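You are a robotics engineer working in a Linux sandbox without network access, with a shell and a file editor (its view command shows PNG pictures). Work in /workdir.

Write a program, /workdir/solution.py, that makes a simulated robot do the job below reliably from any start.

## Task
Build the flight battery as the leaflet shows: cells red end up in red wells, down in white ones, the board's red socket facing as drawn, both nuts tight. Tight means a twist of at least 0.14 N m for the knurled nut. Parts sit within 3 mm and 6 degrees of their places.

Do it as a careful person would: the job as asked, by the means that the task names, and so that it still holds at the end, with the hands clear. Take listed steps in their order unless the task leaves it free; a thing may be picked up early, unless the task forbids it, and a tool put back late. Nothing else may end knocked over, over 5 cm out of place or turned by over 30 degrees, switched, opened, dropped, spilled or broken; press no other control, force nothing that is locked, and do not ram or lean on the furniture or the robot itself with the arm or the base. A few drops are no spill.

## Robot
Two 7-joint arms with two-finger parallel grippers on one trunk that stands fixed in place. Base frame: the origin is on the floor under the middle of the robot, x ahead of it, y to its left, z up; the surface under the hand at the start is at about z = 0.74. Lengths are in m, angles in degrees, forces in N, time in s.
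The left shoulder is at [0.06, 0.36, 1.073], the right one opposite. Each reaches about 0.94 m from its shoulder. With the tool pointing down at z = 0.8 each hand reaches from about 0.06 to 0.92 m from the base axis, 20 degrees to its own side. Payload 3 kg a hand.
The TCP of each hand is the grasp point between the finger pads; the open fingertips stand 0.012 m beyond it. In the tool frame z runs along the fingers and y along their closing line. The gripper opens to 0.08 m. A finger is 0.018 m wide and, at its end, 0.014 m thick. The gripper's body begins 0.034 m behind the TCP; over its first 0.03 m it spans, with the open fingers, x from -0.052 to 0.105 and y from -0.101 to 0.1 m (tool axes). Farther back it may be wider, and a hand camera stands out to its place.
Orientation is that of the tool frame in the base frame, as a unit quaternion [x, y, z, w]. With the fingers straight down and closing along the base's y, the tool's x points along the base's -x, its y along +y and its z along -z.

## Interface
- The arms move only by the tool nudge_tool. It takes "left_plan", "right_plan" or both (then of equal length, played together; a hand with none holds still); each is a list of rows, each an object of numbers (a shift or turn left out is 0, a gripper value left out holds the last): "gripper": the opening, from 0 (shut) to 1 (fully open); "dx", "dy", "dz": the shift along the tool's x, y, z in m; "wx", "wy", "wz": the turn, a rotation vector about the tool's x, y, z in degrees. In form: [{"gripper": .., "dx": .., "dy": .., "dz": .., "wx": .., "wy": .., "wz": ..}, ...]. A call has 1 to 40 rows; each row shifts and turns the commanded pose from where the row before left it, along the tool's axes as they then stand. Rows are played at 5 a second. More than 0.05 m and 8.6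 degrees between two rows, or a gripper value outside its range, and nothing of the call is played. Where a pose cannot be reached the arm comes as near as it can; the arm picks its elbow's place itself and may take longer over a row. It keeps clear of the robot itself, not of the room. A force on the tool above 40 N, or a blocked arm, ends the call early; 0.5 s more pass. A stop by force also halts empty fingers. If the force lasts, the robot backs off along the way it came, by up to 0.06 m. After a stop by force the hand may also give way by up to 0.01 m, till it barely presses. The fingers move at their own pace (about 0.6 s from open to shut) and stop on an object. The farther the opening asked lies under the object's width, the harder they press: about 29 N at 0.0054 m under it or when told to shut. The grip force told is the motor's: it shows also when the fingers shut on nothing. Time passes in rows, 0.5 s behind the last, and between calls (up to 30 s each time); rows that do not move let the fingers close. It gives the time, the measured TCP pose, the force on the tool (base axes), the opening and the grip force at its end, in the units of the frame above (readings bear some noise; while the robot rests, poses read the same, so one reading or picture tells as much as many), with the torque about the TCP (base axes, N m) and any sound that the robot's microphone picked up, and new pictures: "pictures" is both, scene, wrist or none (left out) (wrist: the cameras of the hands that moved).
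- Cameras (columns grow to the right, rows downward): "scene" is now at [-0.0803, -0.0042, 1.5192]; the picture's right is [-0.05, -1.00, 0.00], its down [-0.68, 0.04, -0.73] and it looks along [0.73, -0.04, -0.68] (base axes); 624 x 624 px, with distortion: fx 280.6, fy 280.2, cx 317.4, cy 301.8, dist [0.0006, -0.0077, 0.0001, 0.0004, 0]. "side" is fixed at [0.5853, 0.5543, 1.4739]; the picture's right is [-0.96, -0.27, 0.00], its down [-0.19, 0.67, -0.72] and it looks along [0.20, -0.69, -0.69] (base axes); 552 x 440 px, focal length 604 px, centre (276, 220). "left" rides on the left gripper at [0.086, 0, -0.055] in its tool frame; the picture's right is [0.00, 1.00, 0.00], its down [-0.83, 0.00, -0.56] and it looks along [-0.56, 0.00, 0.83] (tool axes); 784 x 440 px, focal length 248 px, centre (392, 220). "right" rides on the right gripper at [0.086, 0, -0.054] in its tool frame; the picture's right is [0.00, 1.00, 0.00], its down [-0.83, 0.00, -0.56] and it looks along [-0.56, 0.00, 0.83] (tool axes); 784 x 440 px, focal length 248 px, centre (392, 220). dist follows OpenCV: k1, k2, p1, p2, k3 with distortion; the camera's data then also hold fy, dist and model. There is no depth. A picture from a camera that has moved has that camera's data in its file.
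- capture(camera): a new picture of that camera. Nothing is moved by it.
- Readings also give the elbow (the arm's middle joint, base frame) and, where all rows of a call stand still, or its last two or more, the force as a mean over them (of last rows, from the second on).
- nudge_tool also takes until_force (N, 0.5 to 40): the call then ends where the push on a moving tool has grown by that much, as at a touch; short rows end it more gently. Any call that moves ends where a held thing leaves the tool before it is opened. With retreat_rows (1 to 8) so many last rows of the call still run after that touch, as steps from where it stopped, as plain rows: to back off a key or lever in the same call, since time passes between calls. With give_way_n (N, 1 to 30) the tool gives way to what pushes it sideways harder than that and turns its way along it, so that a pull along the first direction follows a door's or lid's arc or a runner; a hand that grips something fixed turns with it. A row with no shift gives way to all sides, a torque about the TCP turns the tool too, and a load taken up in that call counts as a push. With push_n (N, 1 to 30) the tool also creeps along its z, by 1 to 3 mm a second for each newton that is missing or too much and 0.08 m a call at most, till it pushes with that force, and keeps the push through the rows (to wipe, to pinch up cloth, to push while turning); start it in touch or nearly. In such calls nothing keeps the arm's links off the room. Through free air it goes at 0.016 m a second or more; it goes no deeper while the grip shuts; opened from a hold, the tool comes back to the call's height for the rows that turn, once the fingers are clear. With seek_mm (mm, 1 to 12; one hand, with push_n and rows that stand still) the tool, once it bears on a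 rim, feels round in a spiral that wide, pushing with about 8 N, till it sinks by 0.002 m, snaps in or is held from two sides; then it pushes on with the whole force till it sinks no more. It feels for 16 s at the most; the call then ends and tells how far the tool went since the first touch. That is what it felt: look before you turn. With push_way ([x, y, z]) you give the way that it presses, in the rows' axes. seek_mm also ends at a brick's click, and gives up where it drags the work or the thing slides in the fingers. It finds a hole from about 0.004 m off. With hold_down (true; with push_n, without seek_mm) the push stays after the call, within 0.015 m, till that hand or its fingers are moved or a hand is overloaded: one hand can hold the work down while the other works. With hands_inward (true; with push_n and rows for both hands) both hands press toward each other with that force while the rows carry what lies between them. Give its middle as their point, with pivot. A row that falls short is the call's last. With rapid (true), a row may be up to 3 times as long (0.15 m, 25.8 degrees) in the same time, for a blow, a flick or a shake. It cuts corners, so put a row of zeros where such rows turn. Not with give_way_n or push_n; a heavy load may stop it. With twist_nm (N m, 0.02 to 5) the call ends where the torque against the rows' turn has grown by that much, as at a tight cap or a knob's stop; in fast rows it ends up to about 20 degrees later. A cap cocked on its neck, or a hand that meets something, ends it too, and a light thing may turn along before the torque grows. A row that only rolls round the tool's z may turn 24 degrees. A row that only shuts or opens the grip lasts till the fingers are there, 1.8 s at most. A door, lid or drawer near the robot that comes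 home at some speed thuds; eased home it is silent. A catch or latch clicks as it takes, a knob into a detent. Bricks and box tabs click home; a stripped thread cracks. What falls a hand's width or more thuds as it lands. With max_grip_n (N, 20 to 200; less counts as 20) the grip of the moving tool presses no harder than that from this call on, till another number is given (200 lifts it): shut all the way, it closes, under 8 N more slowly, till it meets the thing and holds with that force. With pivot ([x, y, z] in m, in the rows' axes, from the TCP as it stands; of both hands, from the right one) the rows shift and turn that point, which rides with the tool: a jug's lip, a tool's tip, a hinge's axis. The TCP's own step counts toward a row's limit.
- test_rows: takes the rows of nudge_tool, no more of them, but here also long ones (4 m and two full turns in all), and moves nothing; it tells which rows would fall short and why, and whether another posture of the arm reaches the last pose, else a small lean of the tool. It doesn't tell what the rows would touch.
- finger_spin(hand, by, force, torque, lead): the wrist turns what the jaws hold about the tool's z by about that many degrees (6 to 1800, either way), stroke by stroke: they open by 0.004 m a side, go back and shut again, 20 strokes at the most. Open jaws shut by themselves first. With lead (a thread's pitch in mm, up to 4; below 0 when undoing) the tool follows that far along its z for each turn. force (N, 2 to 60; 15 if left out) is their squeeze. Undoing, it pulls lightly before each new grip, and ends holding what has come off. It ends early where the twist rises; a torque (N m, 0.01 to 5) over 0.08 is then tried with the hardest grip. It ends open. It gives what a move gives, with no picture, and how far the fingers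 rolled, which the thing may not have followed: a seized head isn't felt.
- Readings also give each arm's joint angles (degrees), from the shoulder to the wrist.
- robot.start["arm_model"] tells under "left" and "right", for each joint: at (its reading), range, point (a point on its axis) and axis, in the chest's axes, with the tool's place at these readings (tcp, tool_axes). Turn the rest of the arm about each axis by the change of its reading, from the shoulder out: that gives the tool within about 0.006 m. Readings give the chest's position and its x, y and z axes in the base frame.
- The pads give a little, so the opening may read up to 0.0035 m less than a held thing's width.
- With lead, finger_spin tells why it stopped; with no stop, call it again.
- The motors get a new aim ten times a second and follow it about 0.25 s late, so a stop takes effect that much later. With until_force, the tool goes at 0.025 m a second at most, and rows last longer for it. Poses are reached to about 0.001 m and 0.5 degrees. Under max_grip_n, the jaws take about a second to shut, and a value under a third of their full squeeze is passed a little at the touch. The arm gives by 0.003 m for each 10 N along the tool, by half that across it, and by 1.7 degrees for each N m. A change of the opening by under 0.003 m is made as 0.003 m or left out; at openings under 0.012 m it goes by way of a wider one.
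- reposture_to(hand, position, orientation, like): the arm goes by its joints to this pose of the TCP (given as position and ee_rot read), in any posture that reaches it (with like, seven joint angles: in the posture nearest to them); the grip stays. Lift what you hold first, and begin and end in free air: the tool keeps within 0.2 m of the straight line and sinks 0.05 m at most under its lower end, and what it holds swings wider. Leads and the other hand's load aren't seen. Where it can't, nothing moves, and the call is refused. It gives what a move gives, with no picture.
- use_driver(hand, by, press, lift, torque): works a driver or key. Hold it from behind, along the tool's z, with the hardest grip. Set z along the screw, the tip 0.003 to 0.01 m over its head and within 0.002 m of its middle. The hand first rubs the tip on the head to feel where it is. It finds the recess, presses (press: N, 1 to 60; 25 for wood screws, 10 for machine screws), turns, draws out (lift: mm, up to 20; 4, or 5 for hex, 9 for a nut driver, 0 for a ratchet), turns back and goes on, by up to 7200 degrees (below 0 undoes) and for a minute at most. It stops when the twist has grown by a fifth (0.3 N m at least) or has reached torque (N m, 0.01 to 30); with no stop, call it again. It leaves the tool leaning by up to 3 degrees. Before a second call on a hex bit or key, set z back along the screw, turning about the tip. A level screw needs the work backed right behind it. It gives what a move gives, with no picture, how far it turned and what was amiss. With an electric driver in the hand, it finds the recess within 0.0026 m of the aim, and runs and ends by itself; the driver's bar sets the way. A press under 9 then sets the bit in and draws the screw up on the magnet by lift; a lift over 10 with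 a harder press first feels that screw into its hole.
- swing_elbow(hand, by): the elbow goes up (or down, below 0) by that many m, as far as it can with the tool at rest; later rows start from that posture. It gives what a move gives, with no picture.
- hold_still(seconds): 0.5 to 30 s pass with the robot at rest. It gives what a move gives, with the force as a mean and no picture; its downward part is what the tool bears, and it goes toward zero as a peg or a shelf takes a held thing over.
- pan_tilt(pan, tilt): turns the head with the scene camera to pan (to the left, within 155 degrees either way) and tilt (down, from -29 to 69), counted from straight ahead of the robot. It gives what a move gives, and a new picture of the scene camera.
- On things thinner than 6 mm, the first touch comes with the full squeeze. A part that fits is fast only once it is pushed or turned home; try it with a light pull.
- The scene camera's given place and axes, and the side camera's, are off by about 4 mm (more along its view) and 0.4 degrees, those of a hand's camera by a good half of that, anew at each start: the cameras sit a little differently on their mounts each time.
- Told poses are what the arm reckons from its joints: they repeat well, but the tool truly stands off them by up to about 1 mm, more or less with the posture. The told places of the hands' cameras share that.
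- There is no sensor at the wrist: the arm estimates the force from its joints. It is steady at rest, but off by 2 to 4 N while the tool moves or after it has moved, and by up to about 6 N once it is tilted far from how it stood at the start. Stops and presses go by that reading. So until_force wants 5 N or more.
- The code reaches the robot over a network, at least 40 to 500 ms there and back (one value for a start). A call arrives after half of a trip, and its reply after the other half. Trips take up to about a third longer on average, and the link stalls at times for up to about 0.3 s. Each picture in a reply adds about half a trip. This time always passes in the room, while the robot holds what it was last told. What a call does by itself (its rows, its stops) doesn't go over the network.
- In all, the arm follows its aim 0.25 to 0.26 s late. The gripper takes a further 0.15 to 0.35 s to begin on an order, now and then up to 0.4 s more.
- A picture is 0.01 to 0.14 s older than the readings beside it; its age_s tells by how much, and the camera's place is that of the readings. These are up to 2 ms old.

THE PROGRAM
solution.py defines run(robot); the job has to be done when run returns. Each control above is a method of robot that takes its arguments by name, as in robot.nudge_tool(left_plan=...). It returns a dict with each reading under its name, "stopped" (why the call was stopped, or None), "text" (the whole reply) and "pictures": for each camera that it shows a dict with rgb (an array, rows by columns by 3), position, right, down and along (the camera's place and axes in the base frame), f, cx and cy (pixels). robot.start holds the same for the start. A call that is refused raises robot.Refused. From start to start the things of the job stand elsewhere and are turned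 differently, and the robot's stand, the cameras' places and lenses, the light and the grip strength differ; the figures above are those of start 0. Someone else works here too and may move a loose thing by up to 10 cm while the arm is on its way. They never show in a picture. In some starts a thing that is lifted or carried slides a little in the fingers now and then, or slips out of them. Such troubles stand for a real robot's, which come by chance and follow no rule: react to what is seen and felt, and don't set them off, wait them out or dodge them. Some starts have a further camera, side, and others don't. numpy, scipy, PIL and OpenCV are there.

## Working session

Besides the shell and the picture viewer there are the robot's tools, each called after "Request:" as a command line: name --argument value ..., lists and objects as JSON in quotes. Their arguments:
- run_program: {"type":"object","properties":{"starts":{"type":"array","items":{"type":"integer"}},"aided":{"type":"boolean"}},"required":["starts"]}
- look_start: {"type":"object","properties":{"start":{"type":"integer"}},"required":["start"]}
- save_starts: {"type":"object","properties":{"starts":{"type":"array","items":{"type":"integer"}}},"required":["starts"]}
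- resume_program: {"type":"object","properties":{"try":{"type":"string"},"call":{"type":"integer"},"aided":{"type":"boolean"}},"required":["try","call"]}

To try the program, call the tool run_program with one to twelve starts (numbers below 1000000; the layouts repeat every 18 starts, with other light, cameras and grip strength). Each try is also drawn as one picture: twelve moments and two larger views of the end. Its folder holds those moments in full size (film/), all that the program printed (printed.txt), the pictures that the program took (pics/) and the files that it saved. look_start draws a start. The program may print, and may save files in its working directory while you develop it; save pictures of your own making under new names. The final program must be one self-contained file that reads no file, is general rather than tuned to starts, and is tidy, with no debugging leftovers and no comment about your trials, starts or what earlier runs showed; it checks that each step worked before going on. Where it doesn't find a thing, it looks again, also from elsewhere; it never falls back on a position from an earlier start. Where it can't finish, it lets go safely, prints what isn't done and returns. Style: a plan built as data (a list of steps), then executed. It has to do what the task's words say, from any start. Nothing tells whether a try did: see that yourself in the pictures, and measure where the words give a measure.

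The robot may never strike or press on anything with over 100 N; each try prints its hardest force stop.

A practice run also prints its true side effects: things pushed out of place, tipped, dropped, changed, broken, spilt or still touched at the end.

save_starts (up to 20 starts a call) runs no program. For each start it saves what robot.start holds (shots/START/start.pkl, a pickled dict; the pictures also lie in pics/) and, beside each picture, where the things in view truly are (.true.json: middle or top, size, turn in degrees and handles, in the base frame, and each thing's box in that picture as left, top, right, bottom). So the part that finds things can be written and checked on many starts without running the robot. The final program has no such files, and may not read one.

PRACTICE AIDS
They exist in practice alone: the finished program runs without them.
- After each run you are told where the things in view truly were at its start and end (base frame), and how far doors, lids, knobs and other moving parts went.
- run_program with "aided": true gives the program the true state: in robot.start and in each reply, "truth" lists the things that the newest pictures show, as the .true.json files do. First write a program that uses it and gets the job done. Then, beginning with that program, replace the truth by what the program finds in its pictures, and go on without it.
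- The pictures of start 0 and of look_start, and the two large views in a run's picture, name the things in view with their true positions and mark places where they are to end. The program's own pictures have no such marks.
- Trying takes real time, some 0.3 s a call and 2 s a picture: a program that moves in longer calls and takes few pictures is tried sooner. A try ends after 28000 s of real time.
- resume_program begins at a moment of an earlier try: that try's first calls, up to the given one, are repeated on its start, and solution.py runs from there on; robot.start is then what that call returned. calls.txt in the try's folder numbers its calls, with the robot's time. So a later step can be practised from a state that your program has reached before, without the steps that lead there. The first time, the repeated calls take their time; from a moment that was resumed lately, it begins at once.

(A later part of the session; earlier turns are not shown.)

View /workdir/view/a.png

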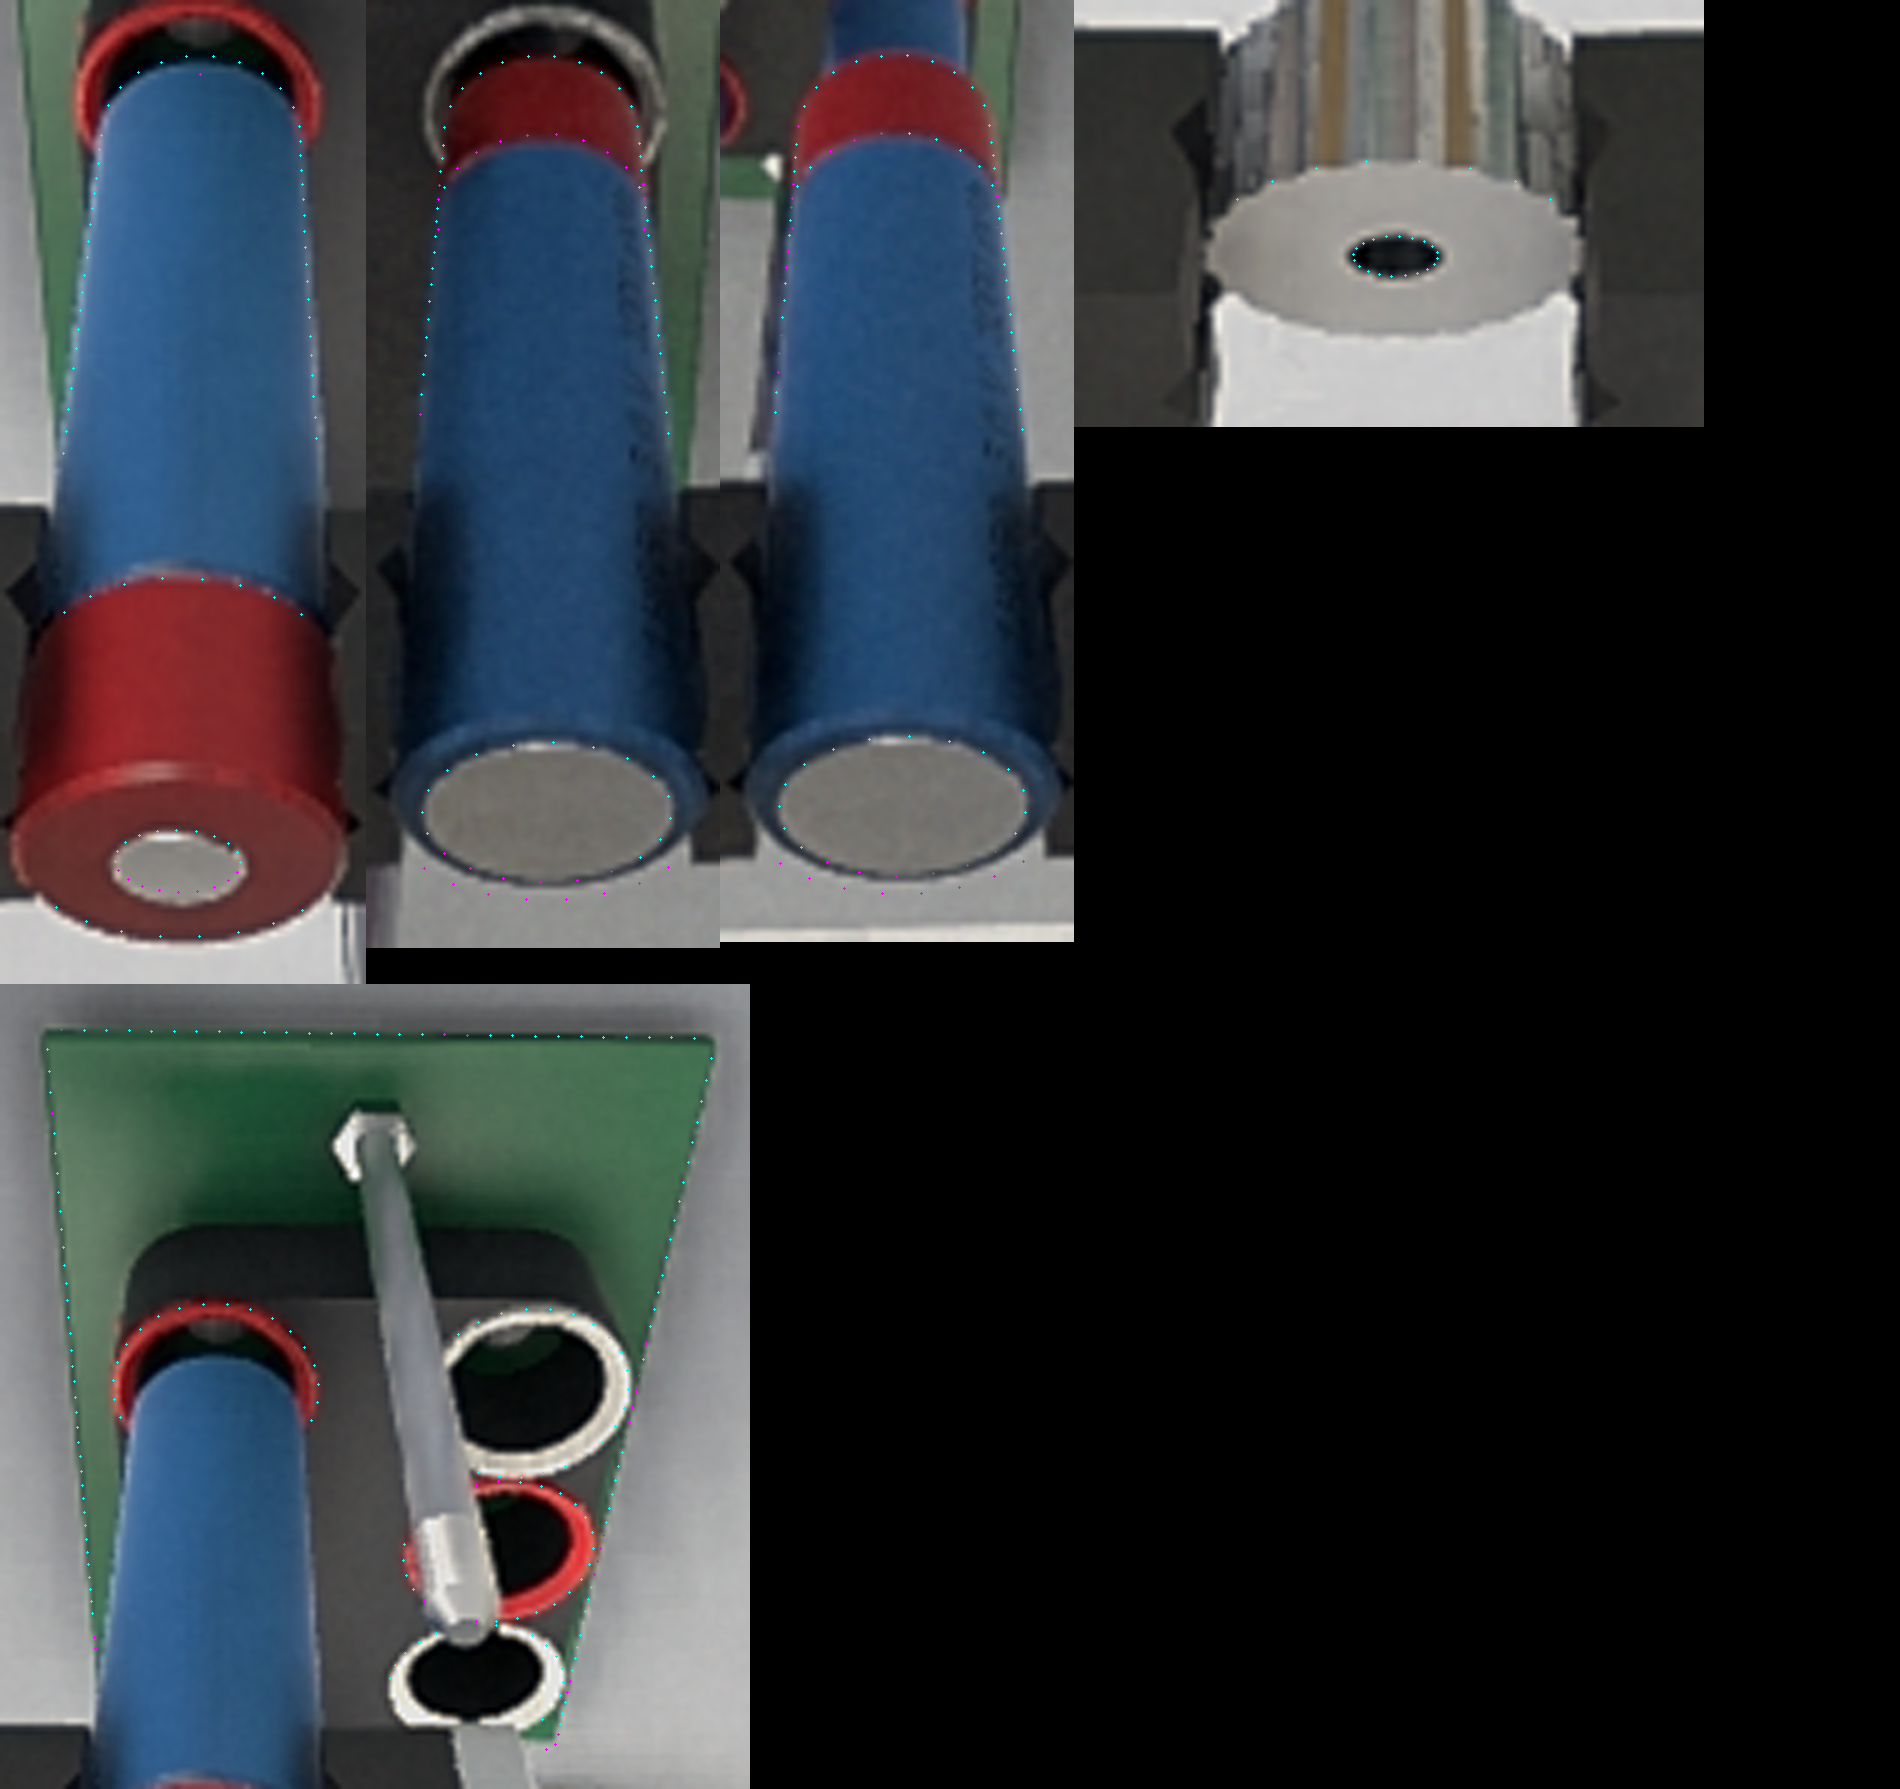

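```bash
cd /workdir; wc -l src/*; cat src/a_geometry.py src/b_models.py src/c_vision.py
```

```text
   77 src/a_geometry.py
  193 src/b_models.py
  266 src/c_vision.py
  137 src/d_bench.py
  106 src/e_arms.py
  225 src/f_planning.py
  327 src/g_job.py
   52 src/h_plan.py
 1383 total
"""Builds the flight battery: six cells, the spacer, the board and two nuts.

The parts are found with the hand cameras by fitting simple solid models to
the pictures. Poses are 4 x 4 matrices in the base frame, lengths are in
metres and angles in degrees; the sizes of models are given in millimetres.
"""
import functools
import itertools
from dataclasses import dataclass, field, replace

import cv2
import numpy as np
from scipy import ndimage
from scipy.spatial.transform import Rotation

MM = 0.001
HANDS = ("left", "right")
TABLE = 0.74


# ---------------------------------------------------------------- geometry

def pose(position=(0, 0, 0), rotation=np.eye(3)):
    matrix = np.eye(4)
    matrix[:3, :3], matrix[:3, 3] = rotation, position
    return matrix


def shift(x=0.0, y=0.0, z=0.0):
    return pose((x, y, z))


def rotated(vector):
    """The turn by a rotation vector in degrees."""
    return pose(rotation=cv2.Rodrigues(np.radians(vector))[0])


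def turn(axis, degrees):
    return rotated(np.eye(3)["xyz".index(axis)] * degrees)


def inverse(frame):
    return pose(-frame[:3, :3].T @ frame[:3, 3], frame[:3, :3].T)


def apply(frame, points):
    return np.asarray(points) @ frame[:3, :3].T + frame[:3, 3]


def unit(vectors):
    return vectors / np.maximum(np.linalg.norm(vectors, axis=-1, keepdims=True), 1e-12)


def wrap(degrees):
    return (degrees + 180) % 360 - 180


def heading(vector):
    return np.degrees(np.arctan2(vector[1], vector[0]))


def distance(a, b):
    return np.linalg.norm(a[:3, 3] - b[:3, 3])


def rotation_between(a, b):
    """Rotation vector in degrees, in the axes of a, that turns a into b."""
    return Rotation.from_matrix(a[:3, :3].T @ b[:3, :3]).as_rotvec(degrees=True)


def flat(x, y, z, yaw=0.0):
    return shift(x, y, z) @ turn("z", yaw)


def downward(position, yaw=0.0, pitch=0.0):
    """Tool pose with the fingers down; a positive pitch leans them toward the camera."""
    return flat(*position, yaw) @ turn("y", 180 + pitch)


# ------------------------------------------------------------------ models

@dataclass(frozen=True)
class Solid:
    """An upright prism whose outline is a rounded rectangle, in millimetres.

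    colour names what its edges are found by. Of a "body" the silhouette is
    used, of a "rim" the top edge, and of a "lit" top the edge against its
    shaded flank; a "hole" is a gap in that colour.
    """
    x: float
    y: float
    length: float
    width: float
    corner: float
    low: float
    high: float
    colour: str = ""
    kind: str = "body"

    @property
    def filled(self):
        return self.kind != "hole"

    def outside(self, points):
        """Signed distance of points from the outline, seen from above."""
        inner = np.array([self.length, self.width]) / 2 - self.corner
        q = np.abs(points[..., :2] - (self.x, self.y)) - inner
        return np.linalg.norm(np.maximum(q, 0), axis=-1) + np.minimum(q.max(-1), 0) - self.corner

    def gap(self, points):
        """Signed distance of points from the solid."""
        beside = self.outside(points)
        beyond = np.maximum(self.low - points[..., 2], points[..., 2] - self.high)
        return np.hypot(beside.clip(0), beyond.clip(0)) + np.maximum(beside, beyond).clip(max=0)

    def outline(self, spacing=2.5):
        """Points around the outline and their outward normals."""
        a, b = self.length / 2 - self.corner, self.width / 2 - self.corner
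        points, normals = [], []
        for quarter, (along, across) in enumerate([(b, a), (a, b)] * 2):
            out = turn("z", 90 * quarter)[:2, :2]
            count = round(2 * along / spacing)
            for t in (np.arange(count) + 0.5) / max(count, 1):
                points.append(out @ (across + self.corner, (2 * t - 1) * along))
                normals.append(out[:, 0])
            count = max(round(self.corner * np.pi / 2 / spacing), 5) if self.corner else 0
            for t in (np.arange(count) + 0.5) / max(count, 1):
                normal = out @ (np.cos(t * np.pi / 2), np.sin(t * np.pi / 2))
                points.append(out @ (across, along) + self.corner * normal)
                normals.append(normal)
        return np.array(points) + (self.x, self.y), np.array(normals)

    def edges(self, eye):
        """Edge points as seen from the eye, their tangents, and the way out of the colour."""
        points, normals = cached_outline(self)
        facing = ((eye[:2] - points) * normals).sum(1) > 0
        outward = np.c_[normals, np.zeros(len(normals))] * (-1 if self.kind == "hole" else 1)
        tangents = np.cross((0, 0, 1), outward)
        top = np.c_[points, np.full(len(points), self.high)]
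        if self.kind == "lit":
            return top[facing], tangents[facing], outward[facing]
        if self.kind != "body":
            return top, tangents, outward
        foot = np.c_[points, np.full(len(points), self.low)]
        upper, lower = facing != (eye[2] > self.high), facing != (eye[2] < self.low)
        parts = [(top[upper], tangents[upper], outward[upper] + (0, 0, 1)),
                 (foot[lower], tangents[lower], outward[lower] - (0, 0, 1))]
        if self.length == self.width == 2 * self.corner:
            toward = eye[:2] - (self.x, self.y)
            spread = np.arccos(min(self.corner / np.linalg.norm(toward), 1))
            heights = np.arange(self.low + 1.5, self.high - 1, 2.0)
            for angle in np.radians(heading(toward)) + np.array([-spread, spread]):
                out = np.tile((np.cos(angle), np.sin(angle), 0), (len(heights), 1))
                line = out * self.corner + (self.x, self.y, 0) + np.outer(heights, (0, 0, 1))
                parts.append((line, np.tile((0, 0, 1.0), (len(heights), 1)), out))
        return tuple(np.vstack(column) for column in zip(*parts))

    def hides(self, points, eye, margin):
        """Which points lie behind or inside this solid as seen from the eye."""
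        middle = np.array([self.x, self.y, (self.low + self.high) / 2])
        half = np.array([self.length, self.width, self.high - self.low]) / 2 + margin
        ray = eye - points
        ray[np.abs(ray) < 1e-9] = 1e-9
        a, b = (middle - half - points) / ray, (middle + half - points) / ray
        enter, leave = np.minimum(a, b).max(1).clip(0), np.maximum(a, b).min(1)
        halfway = points + ray * ((enter + leave) / 2)[:, None]
        return (enter < np.minimum(leave, 1)) & (self.outside(halfway) < margin)

    def corners(self, margin=0.0):
        return np.array([(self.x + a * (self.length / 2 + margin), self.y + b * (self.width / 2 + margin), z)
                         for a in (-1, 1) for b in (-1, 1) for z in (self.low - margin, self.high + margin)])


cached_outline = functools.lru_cache(maxsize=None)(Solid.outline)


def disc(x, y, diameter, low, high, colour="", kind="body"):
    return Solid(x, y, diameter, diameter, diameter / 2, low, high, colour, kind)


STUDS = (-48.0, 48.0)
STUD_TOP = 80.0
WELLS = {(x, y): "red" if (x == 0) == (y > 0) else "white"
         for y in (-17.5, 17.5) for x in (-24.0, 0.0, 24.0)}
WELL_TOP, WELL_FLOOR = 22.0, 4.7
CELL_END, CELL_WIDTH = 32.5, 18.0
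SPACER_SEAT, SPACER_HEIGHT = 60.0, 11.0
BOARD_SEAT, BOARD_HEIGHT = 71.0, 2.2
NUT_SEAT, NUT_HEIGHT = 73.2, 13.0

BASE = (Solid(0, 0, 117.4, 73.5, 0, 1, 4, "green"), Solid(0, 0, 72, 58, 11, 4, 21),
        *(disc(x, y, 23.4, 21, WELL_TOP, colour, "rim") for (x, y), colour in WELLS.items()),
        *(disc(x, 0, 4, 4, STUD_TOP) for x in STUDS))
CELL = (disc(0, 0, CELL_WIDTH, -CELL_END, 20.5, "blue"), disc(0, 0, CELL_WIDTH, 20.5, CELL_END, "red"),
        disc(0, 0, 7, CELL_END, CELL_END, "red", "hole"), disc(0, 0, 14, -CELL_END, -CELL_END, "blue", "hole"))
SPACER = (Solid(0, 0, 72, 58, 9, 0, SPACER_HEIGHT, "amber"),
          Solid(0, 0, 112, 20, 10, 0, SPACER_HEIGHT, "amber"),
          *(disc(x, y, 12.4, 0, SPACER_HEIGHT, "amber", "hole") for x, y in WELLS),
          *(disc(x, 0, 5.3, 0, SPACER_HEIGHT, "amber", "hole") for x in STUDS))
BOARD = (Solid(0, 0, 72, 58, 9, 0, BOARD_HEIGHT, "green"),
         Solid(0, 0, 114, 20, 10, 0, BOARD_HEIGHT, "green"),
         Solid(0, 0, 24, 16, 0, BOARD_HEIGHT, 17, "amber"),
         Solid(0, -24, 21, 6, 0, BOARD_HEIGHT, 8, "red"))
NUT = (disc(0, 0, 19.6, 0, NUT_HEIGHT, "white", "lit"), disc(0, 0, 4.4, 0, NUT_HEIGHT, "white", "hole"))


@functools.lru_cache(maxsize=None)
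def surface(solids):
    """Points on the upper and lower faces of a model, in metres."""
    points = []
    for solid in solids:
        if solid.filled:
            rim, middle = solid.outline(4.0)[0], np.array([solid.x, solid.y])
            face = np.vstack([rim, (rim[::3] + middle) / 2, middle])
            points += [np.c_[face, np.full(len(face), z)] for z in (solid.low, solid.high)]
    return np.vstack(points) * MM


@dataclass(frozen=True)
class Grip:
    """One way to take a resting part; the measures are in millimetres."""
    tips: float         # the height of the fingertips above the part's foot
    yaws: tuple
    opening: float
    width: float
    x: float = 0.0
    y: float = 0.0
    cost: float = 0.0


@dataclass(frozen=True, eq=False)
class Rest:
    """One way in which a part can rest on the table."""
    name: str
    solids: tuple       # the part's model
    top: tuple          # what it looks like from above
    period: int         # the turn after which it looks the same; 0 if it is round
    grips: tuple
    lie: np.ndarray = field(default_factory=pose)       # the model's frame over its foot
    perch: float = 0.0  # how much higher it stands in its holder, in millimetres


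ALL_ROUND = tuple(range(0, 360, 15))
BY_THE_END = (Grip(46, ALL_ROUND, 28, CELL_WIDTH),)
RESTS = (
    Rest("base", BASE, BASE, 360, tuple(Grip(48, ALL_ROUND, 28, 4, x) for x in STUDS)),
    Rest("cell", CELL, (disc(0, 0, 18, 0, 67, "red"), disc(0, 0, 7, 0, 67, "red", "hole")), 0,
         BY_THE_END, shift(z=CELL_END * MM), 4),
    Rest("cell", CELL, (disc(0, 0, 18, 0, 67, "blue"), disc(0, 0, 13, 0, 67, "blue", "hole")), 0,
         BY_THE_END, shift(z=CELL_END * MM) @ turn("x", 180), 4),
    Rest("cell", CELL, (Solid(-6, 0, 53, 18, 0, 0, 10, "blue"), Solid(26.5, 0, 12, 18, 0, 0, 10, "red")), 360,
         (Grip(2.5, (0,), 36, CELL_WIDTH, -21), Grip(2.5, (180,), 36, CELL_WIDTH, 21)),
         shift(z=CELL_WIDTH / 2 * MM) @ turn("y", 90)),
    Rest("spacer", SPACER, SPACER[:2], 180,
         (Grip(2.5, (0, 180), 72, 58), Grip(2, (90,), 80, 72, 0, -24.5, 6), Grip(2, (270,), 80, 72, 0, 24.5, 6))),
    Rest("board", BOARD, BOARD, 360, (Grip(5, (90, 270), 38, 24), Grip(10, (0, 180), 30, 16, cost=3))),
    Rest("nut", NUT, (), 0, (Grip(3.5, ALL_ROUND, 34, 19.6),)),
)
KIT = {"base": 1, "cell": 6, "spacer": 1, "board": 1, "nut": 2}


def finger_solids(opening):
    """The fingers in the tool's frame."""
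    half = opening / MM / 2
    return tuple(Solid(0, side * (half + thick / 2), 18, thick, 0, low, high)
                 for side in (-1, 1) for thick, low, high in ((14, -9, 12), (20, -21, -9), (27, -34, -21)))


HAND_BODY = (Solid(0, 0, 54, 202, 10, -100, -34), Solid(-40, 0, 24, 32, 0, -87, -42),
             Solid(91, 0, 34, 30, 0, -100, -49), Solid(50, 0, 50, 40, 0, -100, -60), disc(0, 0, 110, -290, -100))


# ------------------------------------------------------------------ vision

FULL_COLOUR = {"green": 0.05, "red": 0.12, "amber": 0.12, "blue": 0.08}
FREE_ROWS = 404     # the hand's body fills the rows of a picture below this


class View:
    """A hand camera's picture, with the pose it was taken from."""

    def __init__(self, picture, tool, mount, opening, balance):
        self.tool, self.opening = tool, opening
        self.eye = tool @ mount
        self.focus = picture["f"]
        self.centre = np.array([picture["cx"], picture["cy"]]) - 0.5
        self.rgb = np.minimum(picture["rgb"][:FREE_ROWS] * balance, 255 * balance.min()).astype(np.float32)
        self.in_front = [(finger_solids(opening), tool)]
        self.layers = {}

    def project(self, points):
        local = apply(inverse(self.eye), points)
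        return self.centre + self.focus * local[..., :2] / np.maximum(local[..., 2:], 1e-3)

    def within(self, pixels, border=3):
        return ((pixels > border) & (pixels < np.array(self.rgb.shape[1::-1]) - 1 - border)).all(-1)

    def amount(self, colour):
        """How much of the colour each pixel holds, in grey levels."""
        if colour not in self.layers:
            r, g, b = cv2.split(self.rgb)
            self.layers[colour] = np.maximum(0, {
                "green": lambda: g - np.maximum(r, b),
                "red": lambda: r - g - np.abs(g - b),
                "amber": lambda: np.minimum(r, g) - b,
                "blue": lambda: b - np.maximum(r, g),
                "black": lambda: 255 - (r + g + b) / 3,
                "white": lambda: np.minimum(np.minimum(r, g), b),
            }[colour]())
        return self.layers[colour]

    def share(self, colour):
        """From 0 where a pixel lacks the colour to 1 where it plainly has it."""
        return (self.amount(colour) / (sum(cv2.split(self.rgb)) + 30) / FULL_COLOUR[colour]).clip(0, 1)

    def sample(self, layer, pixels):
        pixels = pixels.astype(np.float32)
        return cv2.remap(layer, pixels[..., 0], pixels[..., 1], cv2.INTER_LINEAR,
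                         borderMode=cv2.BORDER_REPLICATE)

    def open_pixels(self):
        """1 where the fingers, and what they hold, leave the picture free."""
        mask = np.ones(self.rgb.shape[:2], np.float32)
        for solids, frame in self.in_front:
            for solid in solids:
                corners = self.project(apply(frame, solid.corners(1.5) * MM)).round().astype(np.int32)
                cv2.fillConvexPoly(mask, cv2.convexHull(corners), 0)
        return mask

    def from_above(self, layer, points):
        """The layer's values at a grid of points, and where the view has any."""
        pixels = self.project(points)
        return self.sample(layer, pixels), self.within(pixels) * (self.sample(self.open_pixels(), pixels) > 0.99)

    def hidden(self, points, things, margin):
        """Which points the things, given as solids with their pose, hide from this view."""
        hidden = np.zeros(len(points), bool)
        for solids, frame in things:
            back = inverse(frame)
            local, eye = apply(back, points) / MM, apply(back, self.eye[:3, 3]) / MM
            for solid in solids:
                if solid.filled:
                    hidden |= solid.hides(local, eye, margin)
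        return hidden


def visible_edges(view, solids, frame, others=()):
    """The model's edges that the view can show: points, tangents, ways out and colours."""
    eye = apply(inverse(frame), view.eye[:3, 3]) / MM
    found = []
    for solid in solids:
        if solid.colour:
            points, tangents, outward = solid.edges(eye)
            beside = points + 0.3 * outward + 0.1 * unit(eye - points)
            keep = np.ones(len(points), bool)
            for other in solids:
                if other is not solid and other.filled:
                    keep &= ~other.hides(beside, eye, 0.0)
            found.append((points[keep] * MM, tangents[keep], outward[keep], np.full(keep.sum(), solid.colour)))
    points, tangents, outward, colours = (np.concatenate(column) for column in zip(*found))
    world = apply(frame, points)
    keep = view.within(view.project(world)) & ~view.hidden(world, [*view.in_front, *others], 1.0)
    return points[keep], tangents[keep], outward[keep], colours[keep]


def match_edges(view, frame, edges, reach):
    """Seeks each edge across itself: its normal in the picture, its offset, and whether it showed."""
    points, tangents, outward, colours = edges
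    pixels = view.project(apply(frame, points))
    along = unit(view.project(apply(frame, points + 1e-4 * tangents)) - pixels)
    normals = along[:, ::-1] * (1, -1)
    out = view.project(apply(frame, points + 1e-4 * outward)) - pixels
    normals *= np.sign((out * normals).sum(1))[:, None]
    steps = np.arange(-reach - 1.5, reach + 1.6, 0.5)
    lines = pixels[:, None] + steps[:, None] * normals[:, None]
    falls = np.zeros((len(points), len(steps) - 4))
    for colour in set(colours):
        mine = colours == colour
        profile = sum(view.sample(view.amount(colour), lines[mine] + side * along[mine, None])
                      for side in (-1, 0, 1)) / 3
        falls[mine] = profile[:, :-4] + profile[:, 1:-3] - profile[:, 3:-1] - profile[:, 4:]
    nearness = 1 - 0.5 * (steps[3:-3] / reach) ** 2
    best = (falls[:, 1:-1] * nearness).argmax(1) + 1
    before, peak, after = (falls[np.arange(len(best)), best + k] for k in (-1, 0, 1))
    offsets = steps[best + 2] + (0.25 * (before - after) / np.minimum(before - 2 * peak + after, -1e-6)).clip(-1, 1)
    showed = (peak > np.where(np.isin(colours, ("white", "black")), 25, 10)) & (peak >= np.maximum(before, after) * 0.97)
    return normals, offsets, showed


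@dataclass
class Fit:
    pose: np.ndarray
    quality: float      # the share of the visible edges that lie where the model has them
    count: int          # how many edge points that are


def fit(views, solids, start, spread, others=(), reaches=(6, 4, 3, 2, 2), edges_of=visible_edges):
    """Moves the model onto its edges in the views.

    spread tells how far off the start may be, along the model's axes in
    millimetres and about them in degrees.
    """
    scale = np.array(spread, float) * np.repeat([MM, np.pi / 180], 3)
    frame, moved = start, np.zeros(6)
    for reach in reaches:
        slopes, offsets, seen = [], [], 0
        for view in views:
            edges = edges_of(view, solids, frame, others)
            if not len(edges[0]):
                continue
            normals, offset, showed = match_edges(view, frame, edges, reach)
            points, normals = edges[0][showed], normals[showed]
            here = view.project(apply(frame, points))
            nudges = [np.tile(axis, (len(points), 1)) for axis in np.eye(3)]
            nudges += [np.cross(axis, points) for axis in np.eye(3)]
            slopes.append(np.column_stack([((view.project(apply(frame, points + 1e-5 * nudge)) - here)
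                                            * normals).sum(1) / 1e-5 for nudge in nudges]) * scale)
            offsets.append(offset[showed])
            seen += len(showed)
        if sum(map(len, offsets)) < 6:
            return Fit(start, 0.0, 0)
        slopes, offsets = np.vstack(slopes), np.concatenate(offsets)
        step = np.zeros(6)
        for tolerance in np.linspace(reach, max(reach / 4, 0.5), 5):
            weights = 1 / (1 + ((offsets - slopes @ step) / tolerance) ** 2) ** 2
            step = np.linalg.solve(slopes.T @ (slopes * weights[:, None]) + np.eye(6),
                                   slopes.T @ (weights * offsets) - moved)
        moved += step
        change = moved * scale
        frame = start @ pose(change[:3], Rotation.from_rotvec(change[3:]).as_matrix())
    count = int((np.abs(offsets - slopes @ step) < 1.0).sum())
    return Fit(frame, count / seen, count)


def pad_edges(view, *_):
    """The edges of the black finger pads that face the hand's camera."""
    half = view.opening / MM / 2
    front, back, top, tip = 8.9, -7.65, -5.9, 9.5
    rows = []
    for side in (-1, 1):
        rows += [((front, side * (half + 9.43), z), (0, 0, 1), (0, side, 0)) for z in np.linspace(-4, 8, 12)]
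        rows += [((x, side * (half + 7.97), top), (1, 0, 0), (0, side, 0)) for x in np.linspace(-6, 7, 12)]
        for y in side * (half + np.linspace(1.5, 7, 6)):
            rows += [((front, y, tip), (0, 1, 0), (0, 0, 1)), ((back, y, top), (0, 1, 0), (-1, 0, 0))]
    points, tangents, outward = np.array(rows, float).transpose(1, 0, 2)
    return points * MM, tangents, outward, np.full(len(rows), "black")


def true_mount(view):
    """Where the camera really sits on the tool, judged by the fingers it sees; None if they don't show."""
    starts = [view.tool @ shift(0, y, z) for y in (0, -3 * MM, 3 * MM) for z in (0, -3 * MM, 3 * MM)]
    best = max((fit([view], (), start, (4, 4, 4, 0.25, 0.01, 0.25), reaches=(10, 6, 4, 2, 2), edges_of=pad_edges)
                for start in starts), key=lambda result: result.quality)
    return inverse(best.pose) @ view.eye if best.quality > 0.65 else None


def table_grid(window, step):
    xs, ys = np.arange(window[0], window[1], step), np.arange(window[2], window[3], step)
    return np.stack(np.meshgrid(xs, ys, [TABLE], indexing="ij"), -1)[:, :, 0]


@functools.lru_cache(maxsize=None)
def stencil(top, colour, height, yaw, step):
    """Weights that respond to the colour inside the top faces at this height and to its lack beside them."""
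    band = 4 * step / MM
    reach = max(np.hypot(abs(s.x) + s.length / 2, abs(s.y) + s.width / 2) for s in top) + band
    ticks = np.arange(-round(reach * MM / step), round(reach * MM / step) + 1) * step / MM
    points = np.stack(np.meshgrid(ticks, ticks, indexing="ij"), -1) @ turn("z", yaw)[:2, :2]

    def nearest(solids):
        return np.min([s.outside(points) for s in solids] + [np.full(points.shape[:2], np.inf)], 0)

    mine = [s for s in top if (s.colour, s.high) == (colour, height)]
    faces, holes = nearest([s for s in mine if s.filled]), nearest([s for s in mine if not s.filled])
    covers = nearest([s for s in top if s.filled and s.high > height])
    alike = nearest([s for s in top if s.filled and s.colour == colour])
    inside = (faces < 0) & (holes > 0) & (covers > 0)
    if any(s.kind == "rim" for s in mine):
        inside &= faces > -3
    lacks = [area / area.sum() for area in ((faces < band) & (alike > 0), holes < 0) if area.any()]
    return (inside / inside.sum() - sum(lacks) / len(lacks)).astype(np.float32) if inside.any() else None


def mean_from_above(views, layer_of, points):
    values, known = zip(*(view.from_above(layer_of(view), points) for view in views))
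    return (np.sum(np.multiply(values, known), 0) / np.sum(known, 0).clip(1)).astype(np.float32)


def colour_scores(views, top, points, step, yaws):
    """How well the top faces' colours are met at each grid point, for each yaw."""
    faces = {(s.colour, s.high) for s in top if s.filled and s.colour in FULL_COLOUR}
    maps = {(colour, height): mean_from_above(views, lambda view: view.share(colour), points + (0, 0, height * MM))
            for colour, height in faces}
    scores = []
    for yaw in yaws:
        stencils = {face: stencil(top, *face, yaw, step) for face in faces}
        scores.append(np.mean([cv2.filter2D(maps[face], -1, weights)
                               for face, weights in stencils.items() if weights is not None], 0))
    return np.array(scores)


def nut_scores(views, points, step):
    """How much each grid point looks like a dark hole in a plain, bright, colourless ring."""
    ticks = np.arange(-6, 7) * step / MM
    ring = (np.abs(np.hypot(*np.meshgrid(ticks, ticks)) - 5.8) < 0.8).astype(np.uint8)
    top = points + (0, 0, NUT_HEIGHT * MM)
    scores = []
    for view in views:
        level, known = view.from_above(view.amount("white") / np.median(view.amount("white")), top)
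        tint, _ = view.from_above(np.max([view.share(colour) for colour in FULL_COLOUR], 0), top)
        darkest, brightest = cv2.erode(level, ring), cv2.dilate(level, ring)
        score = (darkest - level - (brightest - darkest) / 2) / darkest.clip(0.7)
        score = score.clip(0) * cv2.erode(known.astype(np.uint8), ring) * (cv2.blur(tint, (15, 15)) < 0.3)
        scores.append(2 * cv2.dilate(score, np.ones((3, 3))) + 0.2 * score)
    return np.sort(scores, 0)[-3:].mean(0, keepdims=True)


def scan(views, rest, window, allowed, most):
    """Likely places of the foot of a part that rests within the window, the likeliest first."""
    step = 3 * MM if rest.period else 1.25 * MM
    points, yaws = table_grid(window, step), range(0, rest.period or 1, 10)
    scores = colour_scores(views, rest.top, points, step, yaws) if rest.top else nut_scores(views, points, step)
    best, which = scores.max(0), scores.argmax(0)
    peaks = np.argwhere((best == ndimage.maximum_filter(best, 13)) & (best > 0.1) & allowed(points))
    peaks = sorted(map(tuple, peaks), key=lambda peak: -best[peak])[:most]
    return [flat(*points[peak], yaws[which[peak]]) for peak in peaks]


def plain_regions(view):
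    """Numbers the large, even areas of a picture, such as the table top; all else is 0."""
    logs = cv2.GaussianBlur(np.log(view.rgb + 20), (0, 0), 1.0)
    slope = np.hypot(*np.gradient(logs, axis=(0, 1))).max(2)
    plain = cv2.erode(((slope < 0.02) * view.open_pixels()).astype(np.uint8), np.ones((3, 3)))
    _, labels, stats, _ = cv2.connectedComponentsWithStats(plain, connectivity=4)
    labels *= stats[labels, cv2.CC_STAT_AREA] > 6000
    return cv2.dilate(labels.astype(np.float32), np.ones((5, 5)))
```

```bash
cd /workdir; cat src/d_bench.py src/e_arms.py
```

```text
# ------------------------------------------------------------------- bench

WINDOW, GRID = (0.40, 1.14, -0.62, 0.54), 0.005
HOLDER_HEIGHT, LEAFLET_HEIGHT, LEAFLET_SLOPE = 0.016, 0.27, 2.75


@dataclass(eq=False)
class Part:
    rest: Rest
    pose: np.ndarray        # in the base frame; in the tool's while it is held; in the pack's once it is built in
    quality: float = 1.0    # how well it was seen

    @property
    def name(self):
        return self.rest.name

    @property
    def solids(self):
        return self.rest.solids

    @property
    def foot(self):
        return self.pose @ inverse(self.rest.lie)


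def sighting(views, rest, foot, others=(), reaches=(6, 4, 3, 2, 2)):
    """The part as the views nearest to it show it, if it rests about there."""
    facing = [view for view in views if view.within(view.project(foot[:3, 3]))]
    spread = (4, 4, 0.3 + rest.perch / 2, *np.abs(rest.lie[2, :3]) * (6 if rest.period else 0) + 0.01)
    start = foot @ shift(z=rest.perch / 2 * MM) @ rest.lie
    fits = sorted((fit([view], rest.solids, start, spread, others, reaches)
                   for view in sorted(facing, key=lambda view: distance(view.eye, foot))[:3]),
                  key=lambda result: -result.quality)
    if not fits:
        return Part(rest, start, 0.0)
    return Part(rest, fits[0].pose, np.mean([result.quality for result in fits[:2]]))


class Bench:
    """What is known of the table and of the things on it."""

    def __init__(self):
        self.base, self.built, self.loose = None, [], []
        self.grid = table_grid(WINDOW, GRID)
        self.heights = np.zeros(self.grid.shape[:2])    # of the things that are no parts
        self.top = np.zeros(self.grid.shape[:2], bool)  # the stretch of table that the kit lies on

    @staticmethod
    def at(layer, points):
        index = ((points[..., :2] - WINDOW[::2]) / GRID).round().astype(int).clip(0, np.array(layer.shape) - 1)
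        return layer[index[..., 0], index[..., 1]]

    def things(self, but=None):
        """The models of the known parts with their poses."""
        parts = [part for part in (self.base, *self.loose) if part and part is not but]
        return ([(part.solids, part.pose) for part in parts]
                + [(part.solids, self.base.pose @ part.pose) for part in self.built if part is not but])

    def obstacles(self, things):
        """Points on these things and on all that is no part."""
        heaps = (self.grid + self.heights[..., None] * (0, 0, 1))[::2, ::2][self.heights[::2, ::2] > 0]
        return np.vstack([heaps, *(apply(frame, surface(solids)) for solids, frame in things)])

    def free_space(self, things):
        """How far each grid point is from these things, from all that is no part and from the table's edge."""
        return np.minimum(self.footprint(things), GRID * ndimage.distance_transform_edt(self.top & (self.heights == 0)))

    def footprint(self, things):
        """How far each grid point is from the things, seen from above."""
        taken = np.zeros(self.grid.shape[:2], np.uint8)
        for solids, frame in things:
            cells = ((apply(frame, surface(solids))[:, :2] - WINDOW[::2]) / GRID).round().astype(np.int32)
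            cv2.fillConvexPoly(taken, cv2.convexHull(cells[:, ::-1].copy()), 1)
        return ndimage.distance_transform_edt(taken == 0) * GRID

    def add(self, part):
        if part.name == "base":
            self.base = part
        else:
            self.loose.append(part)

    def remove(self, part):
        self.loose = [rest for rest in self.loose if rest is not part]
        if part is self.base:
            self.base = None

    def missing(self):
        have = [part.name for part in (self.base, *self.built, *self.loose) if part]
        return [name for name, count in KIT.items() for _ in range(count - have.count(name))]

    def read(self, views):
        """Finds the parts and maps the table anew."""
        regions = [plain_regions(view) for view in views]
        bare, seen = np.any([(known * plain > 0.5, known > 0) for plain, known in (
            view.from_above(np.sign(numbers), self.grid) for view, numbers in zip(views, regions))], 0)
        self.find_parts(views, bare)
        if self.base:
            self.map_table(views, regions, seen & ~bare)

    def find_parts(self, views, bare):
        likely = (ndimage.distance_transform_edt(~bare) * GRID < 0.055) & ndimage.binary_dilation(~bare)
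        self.loose = []
        for name in KIT:
            wanted = KIT[name] - sum(part.name == name for part in self.built)
            found = [sighting(views, rest, foot) for rest in RESTS if rest.name == name and wanted
                     for foot in scan(views, rest, WINDOW, lambda points: self.at(likely, points), wanted + 2)]
            kept = []
            for part in sorted(found, key=lambda part: -part.quality):
                if part.quality > 0.42 and all(distance(part.pose, rival.pose) > 0.017 for rival in kept):
                    kept.append(part)
            if name == "base":
                self.base = kept[0] if kept else self.base
                likely &= self.footprint(self.things()) > 0 if kept else True
            else:
                self.loose += kept[:wanted]

    def map_table(self, views, regions, covered):
        """Takes what covers the table and is no part for a heap as steep as a leaflet."""
        ring = apply(self.base.pose, 0.09 * unit(disc(0, 0, 180, 0, 0).edges(np.ones(3))[0] * (1, 1, 0)))
        votes = np.zeros(self.grid.shape[:2])
        for view, numbers in zip(views, regions):
            around, known = view.from_above(numbers, ring[None])
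            around = around[(known > 0) & (around > 0)].round().astype(int)
            if len(around):
                votes += np.prod(view.from_above((numbers == np.bincount(around).argmax()).astype(np.float32),
                                                 self.grid), 0)
        top = np.zeros(votes.shape, np.uint8)
        cv2.fillConvexPoly(top, cv2.convexHull(cv2.findNonZero((votes > 1.5).astype(np.uint8))), 1)
        self.top = top > 0
        cells = [(part.solids, part.pose) for part in self.loose if part.name == "cell"]
        covered = ndimage.binary_opening(covered & (self.footprint(self.things()[:1] + [
            (part.solids, part.pose) for part in self.loose if part.name != "cell"]) > 0.012), np.ones((6, 6)))
        heaps = covered & (self.footprint(cells) > 0.03) if cells else covered
        self.heights = np.maximum(covered * HOLDER_HEIGHT, (LEAFLET_SLOPE * GRID * (
            ndimage.distance_transform_edt(heaps) - 1)).clip(0, LEAFLET_HEIGHT))


# -------------------------------------------------------------------- arms

SIDE = {"left": 1, "right": -1}
FULL_OPENING = 0.08
STILL = {"dz": 0.0}


class Setback(Exception):
    """A step went wrong in a way that another attempt may mend."""


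def other(hand):
    return "right" if hand == "left" else "left"


def shoulder(hand):
    return np.array([0.06, 0.36 * SIDE[hand], 1.073])


def lean_and_yaw(hand, tool):
    """A tool's lean from straight down, as a rotation vector, and its yaw as the wrist winds to it."""
    x, y, z = tool[:3, 2]
    lean = unit(np.array([y, -x, 0])) * np.degrees(np.arctan2(np.hypot(x, y), -z))
    upright = (rotated(-lean) @ tool)[:3, 0]
    middle = unwound_yaw(hand, tool[:3, 3])
    return lean, middle + wrap(heading(-upright) - middle)


def unwound_yaw(hand, position):
    """The yaw at which the wrist is in the middle of its range."""
    return heading(position - shoulder(hand)) - 45 * SIDE[hand]


def poses_between(hand, start, end, stride):
    """Tool poses along the straight way, close enough together to be rows."""
    (lean, yaw), (last_lean, last_yaw) = lean_and_yaw(hand, start), lean_and_yaw(hand, end)
    angle = np.linalg.norm(last_lean - lean) + abs(last_yaw - yaw)
    count = int(max(distance(start, end) / stride, angle / 8)) + 1
    return [pose(start[:3, 3] + t * (end[:3, 3] - start[:3, 3])) @ rotated(lean + t * (last_lean - lean))
            @ downward((0, 0, 0), yaw + t * (last_yaw - yaw)) for t in np.arange(1, count + 1) / count]


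def row(start, end):
    values = *apply(inverse(start), end[:3, 3]), *rotation_between(start, end)
    return dict(zip(("dx", "dy", "dz", "wx", "wy", "wz"), map(float, values)))


def jaws(opening):
    return {"gripper": opening / FULL_OPENING}


class Arms:
    """Both arms with their cameras, as the latest reply tells them."""

    def __init__(self, robot):
        self.robot, self.reply = robot, robot.start
        self.mounts, self.balances, self.calibrated = {}, {}, set()
        for hand in HANDS:
            picture = robot.start["pictures"][hand]
            eye = pose(picture["position"], np.column_stack([picture[axis] for axis in ("right", "down", "along")]))
            self.mounts[hand] = inverse(self.tool(hand)) @ eye
            self.balances[hand] = np.ones(3)

    def tool(self, hand):
        return pose(self.reply[f"{hand}_position"], Rotation.from_quat(self.reply[f"{hand}_ee_rot"]).as_matrix())

    def opening(self, hand):
        return self.reply[f"{hand}_gripper_width"]

    def view(self, hand):
        """The picture that came with the latest reply."""
        return View(self.reply["pictures"][hand], self.tool(hand), self.mounts[hand],
                    self.opening(hand), self.balances[hand])

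    def calibrate(self):
        """Learns from the latest pictures where the cameras really sit and what they make of the grey table."""
        for hand in set(HANDS) - self.calibrated:
            view = self.view(hand)
            colours, known = view.from_above(view.rgb, table_grid((0.58, 0.82, -0.3, 0.2), 0.01))
            grey = np.median(colours[known > 0], axis=0)
            self.balances[hand] *= grey.mean() / grey
            mount = true_mount(view)
            if mount is not None:
                self.mounts[hand] = mount
                self.calibrated.add(hand)

    def rows(self, hand, way, stride=0.04):
        """The rows that lead from where the tool stands through the poses of the way."""
        poses = [self.tool(hand)]
        for end in way:
            poses += poses_between(hand, poses[-1], end, stride)
        return [row(a, b) for a, b in itertools.pairwise(poses)]

    def play(self, plans, look=False, **options):
        """Plays each hand's rows; tells whether they were stopped."""
        length = max(map(len, plans.values())) + look
        for first in range(0, length, 40):
            last = min(first + 40, length)
            self.reply = self.robot.nudge_tool(
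                **{f"{hand}_plan": (rows + [STILL] * length)[first:last] for hand, rows in plans.items()},
                pictures="wrist" if look and last == length else "none", **options)
            if self.reply["stopped"]:
                return True
        return False
```

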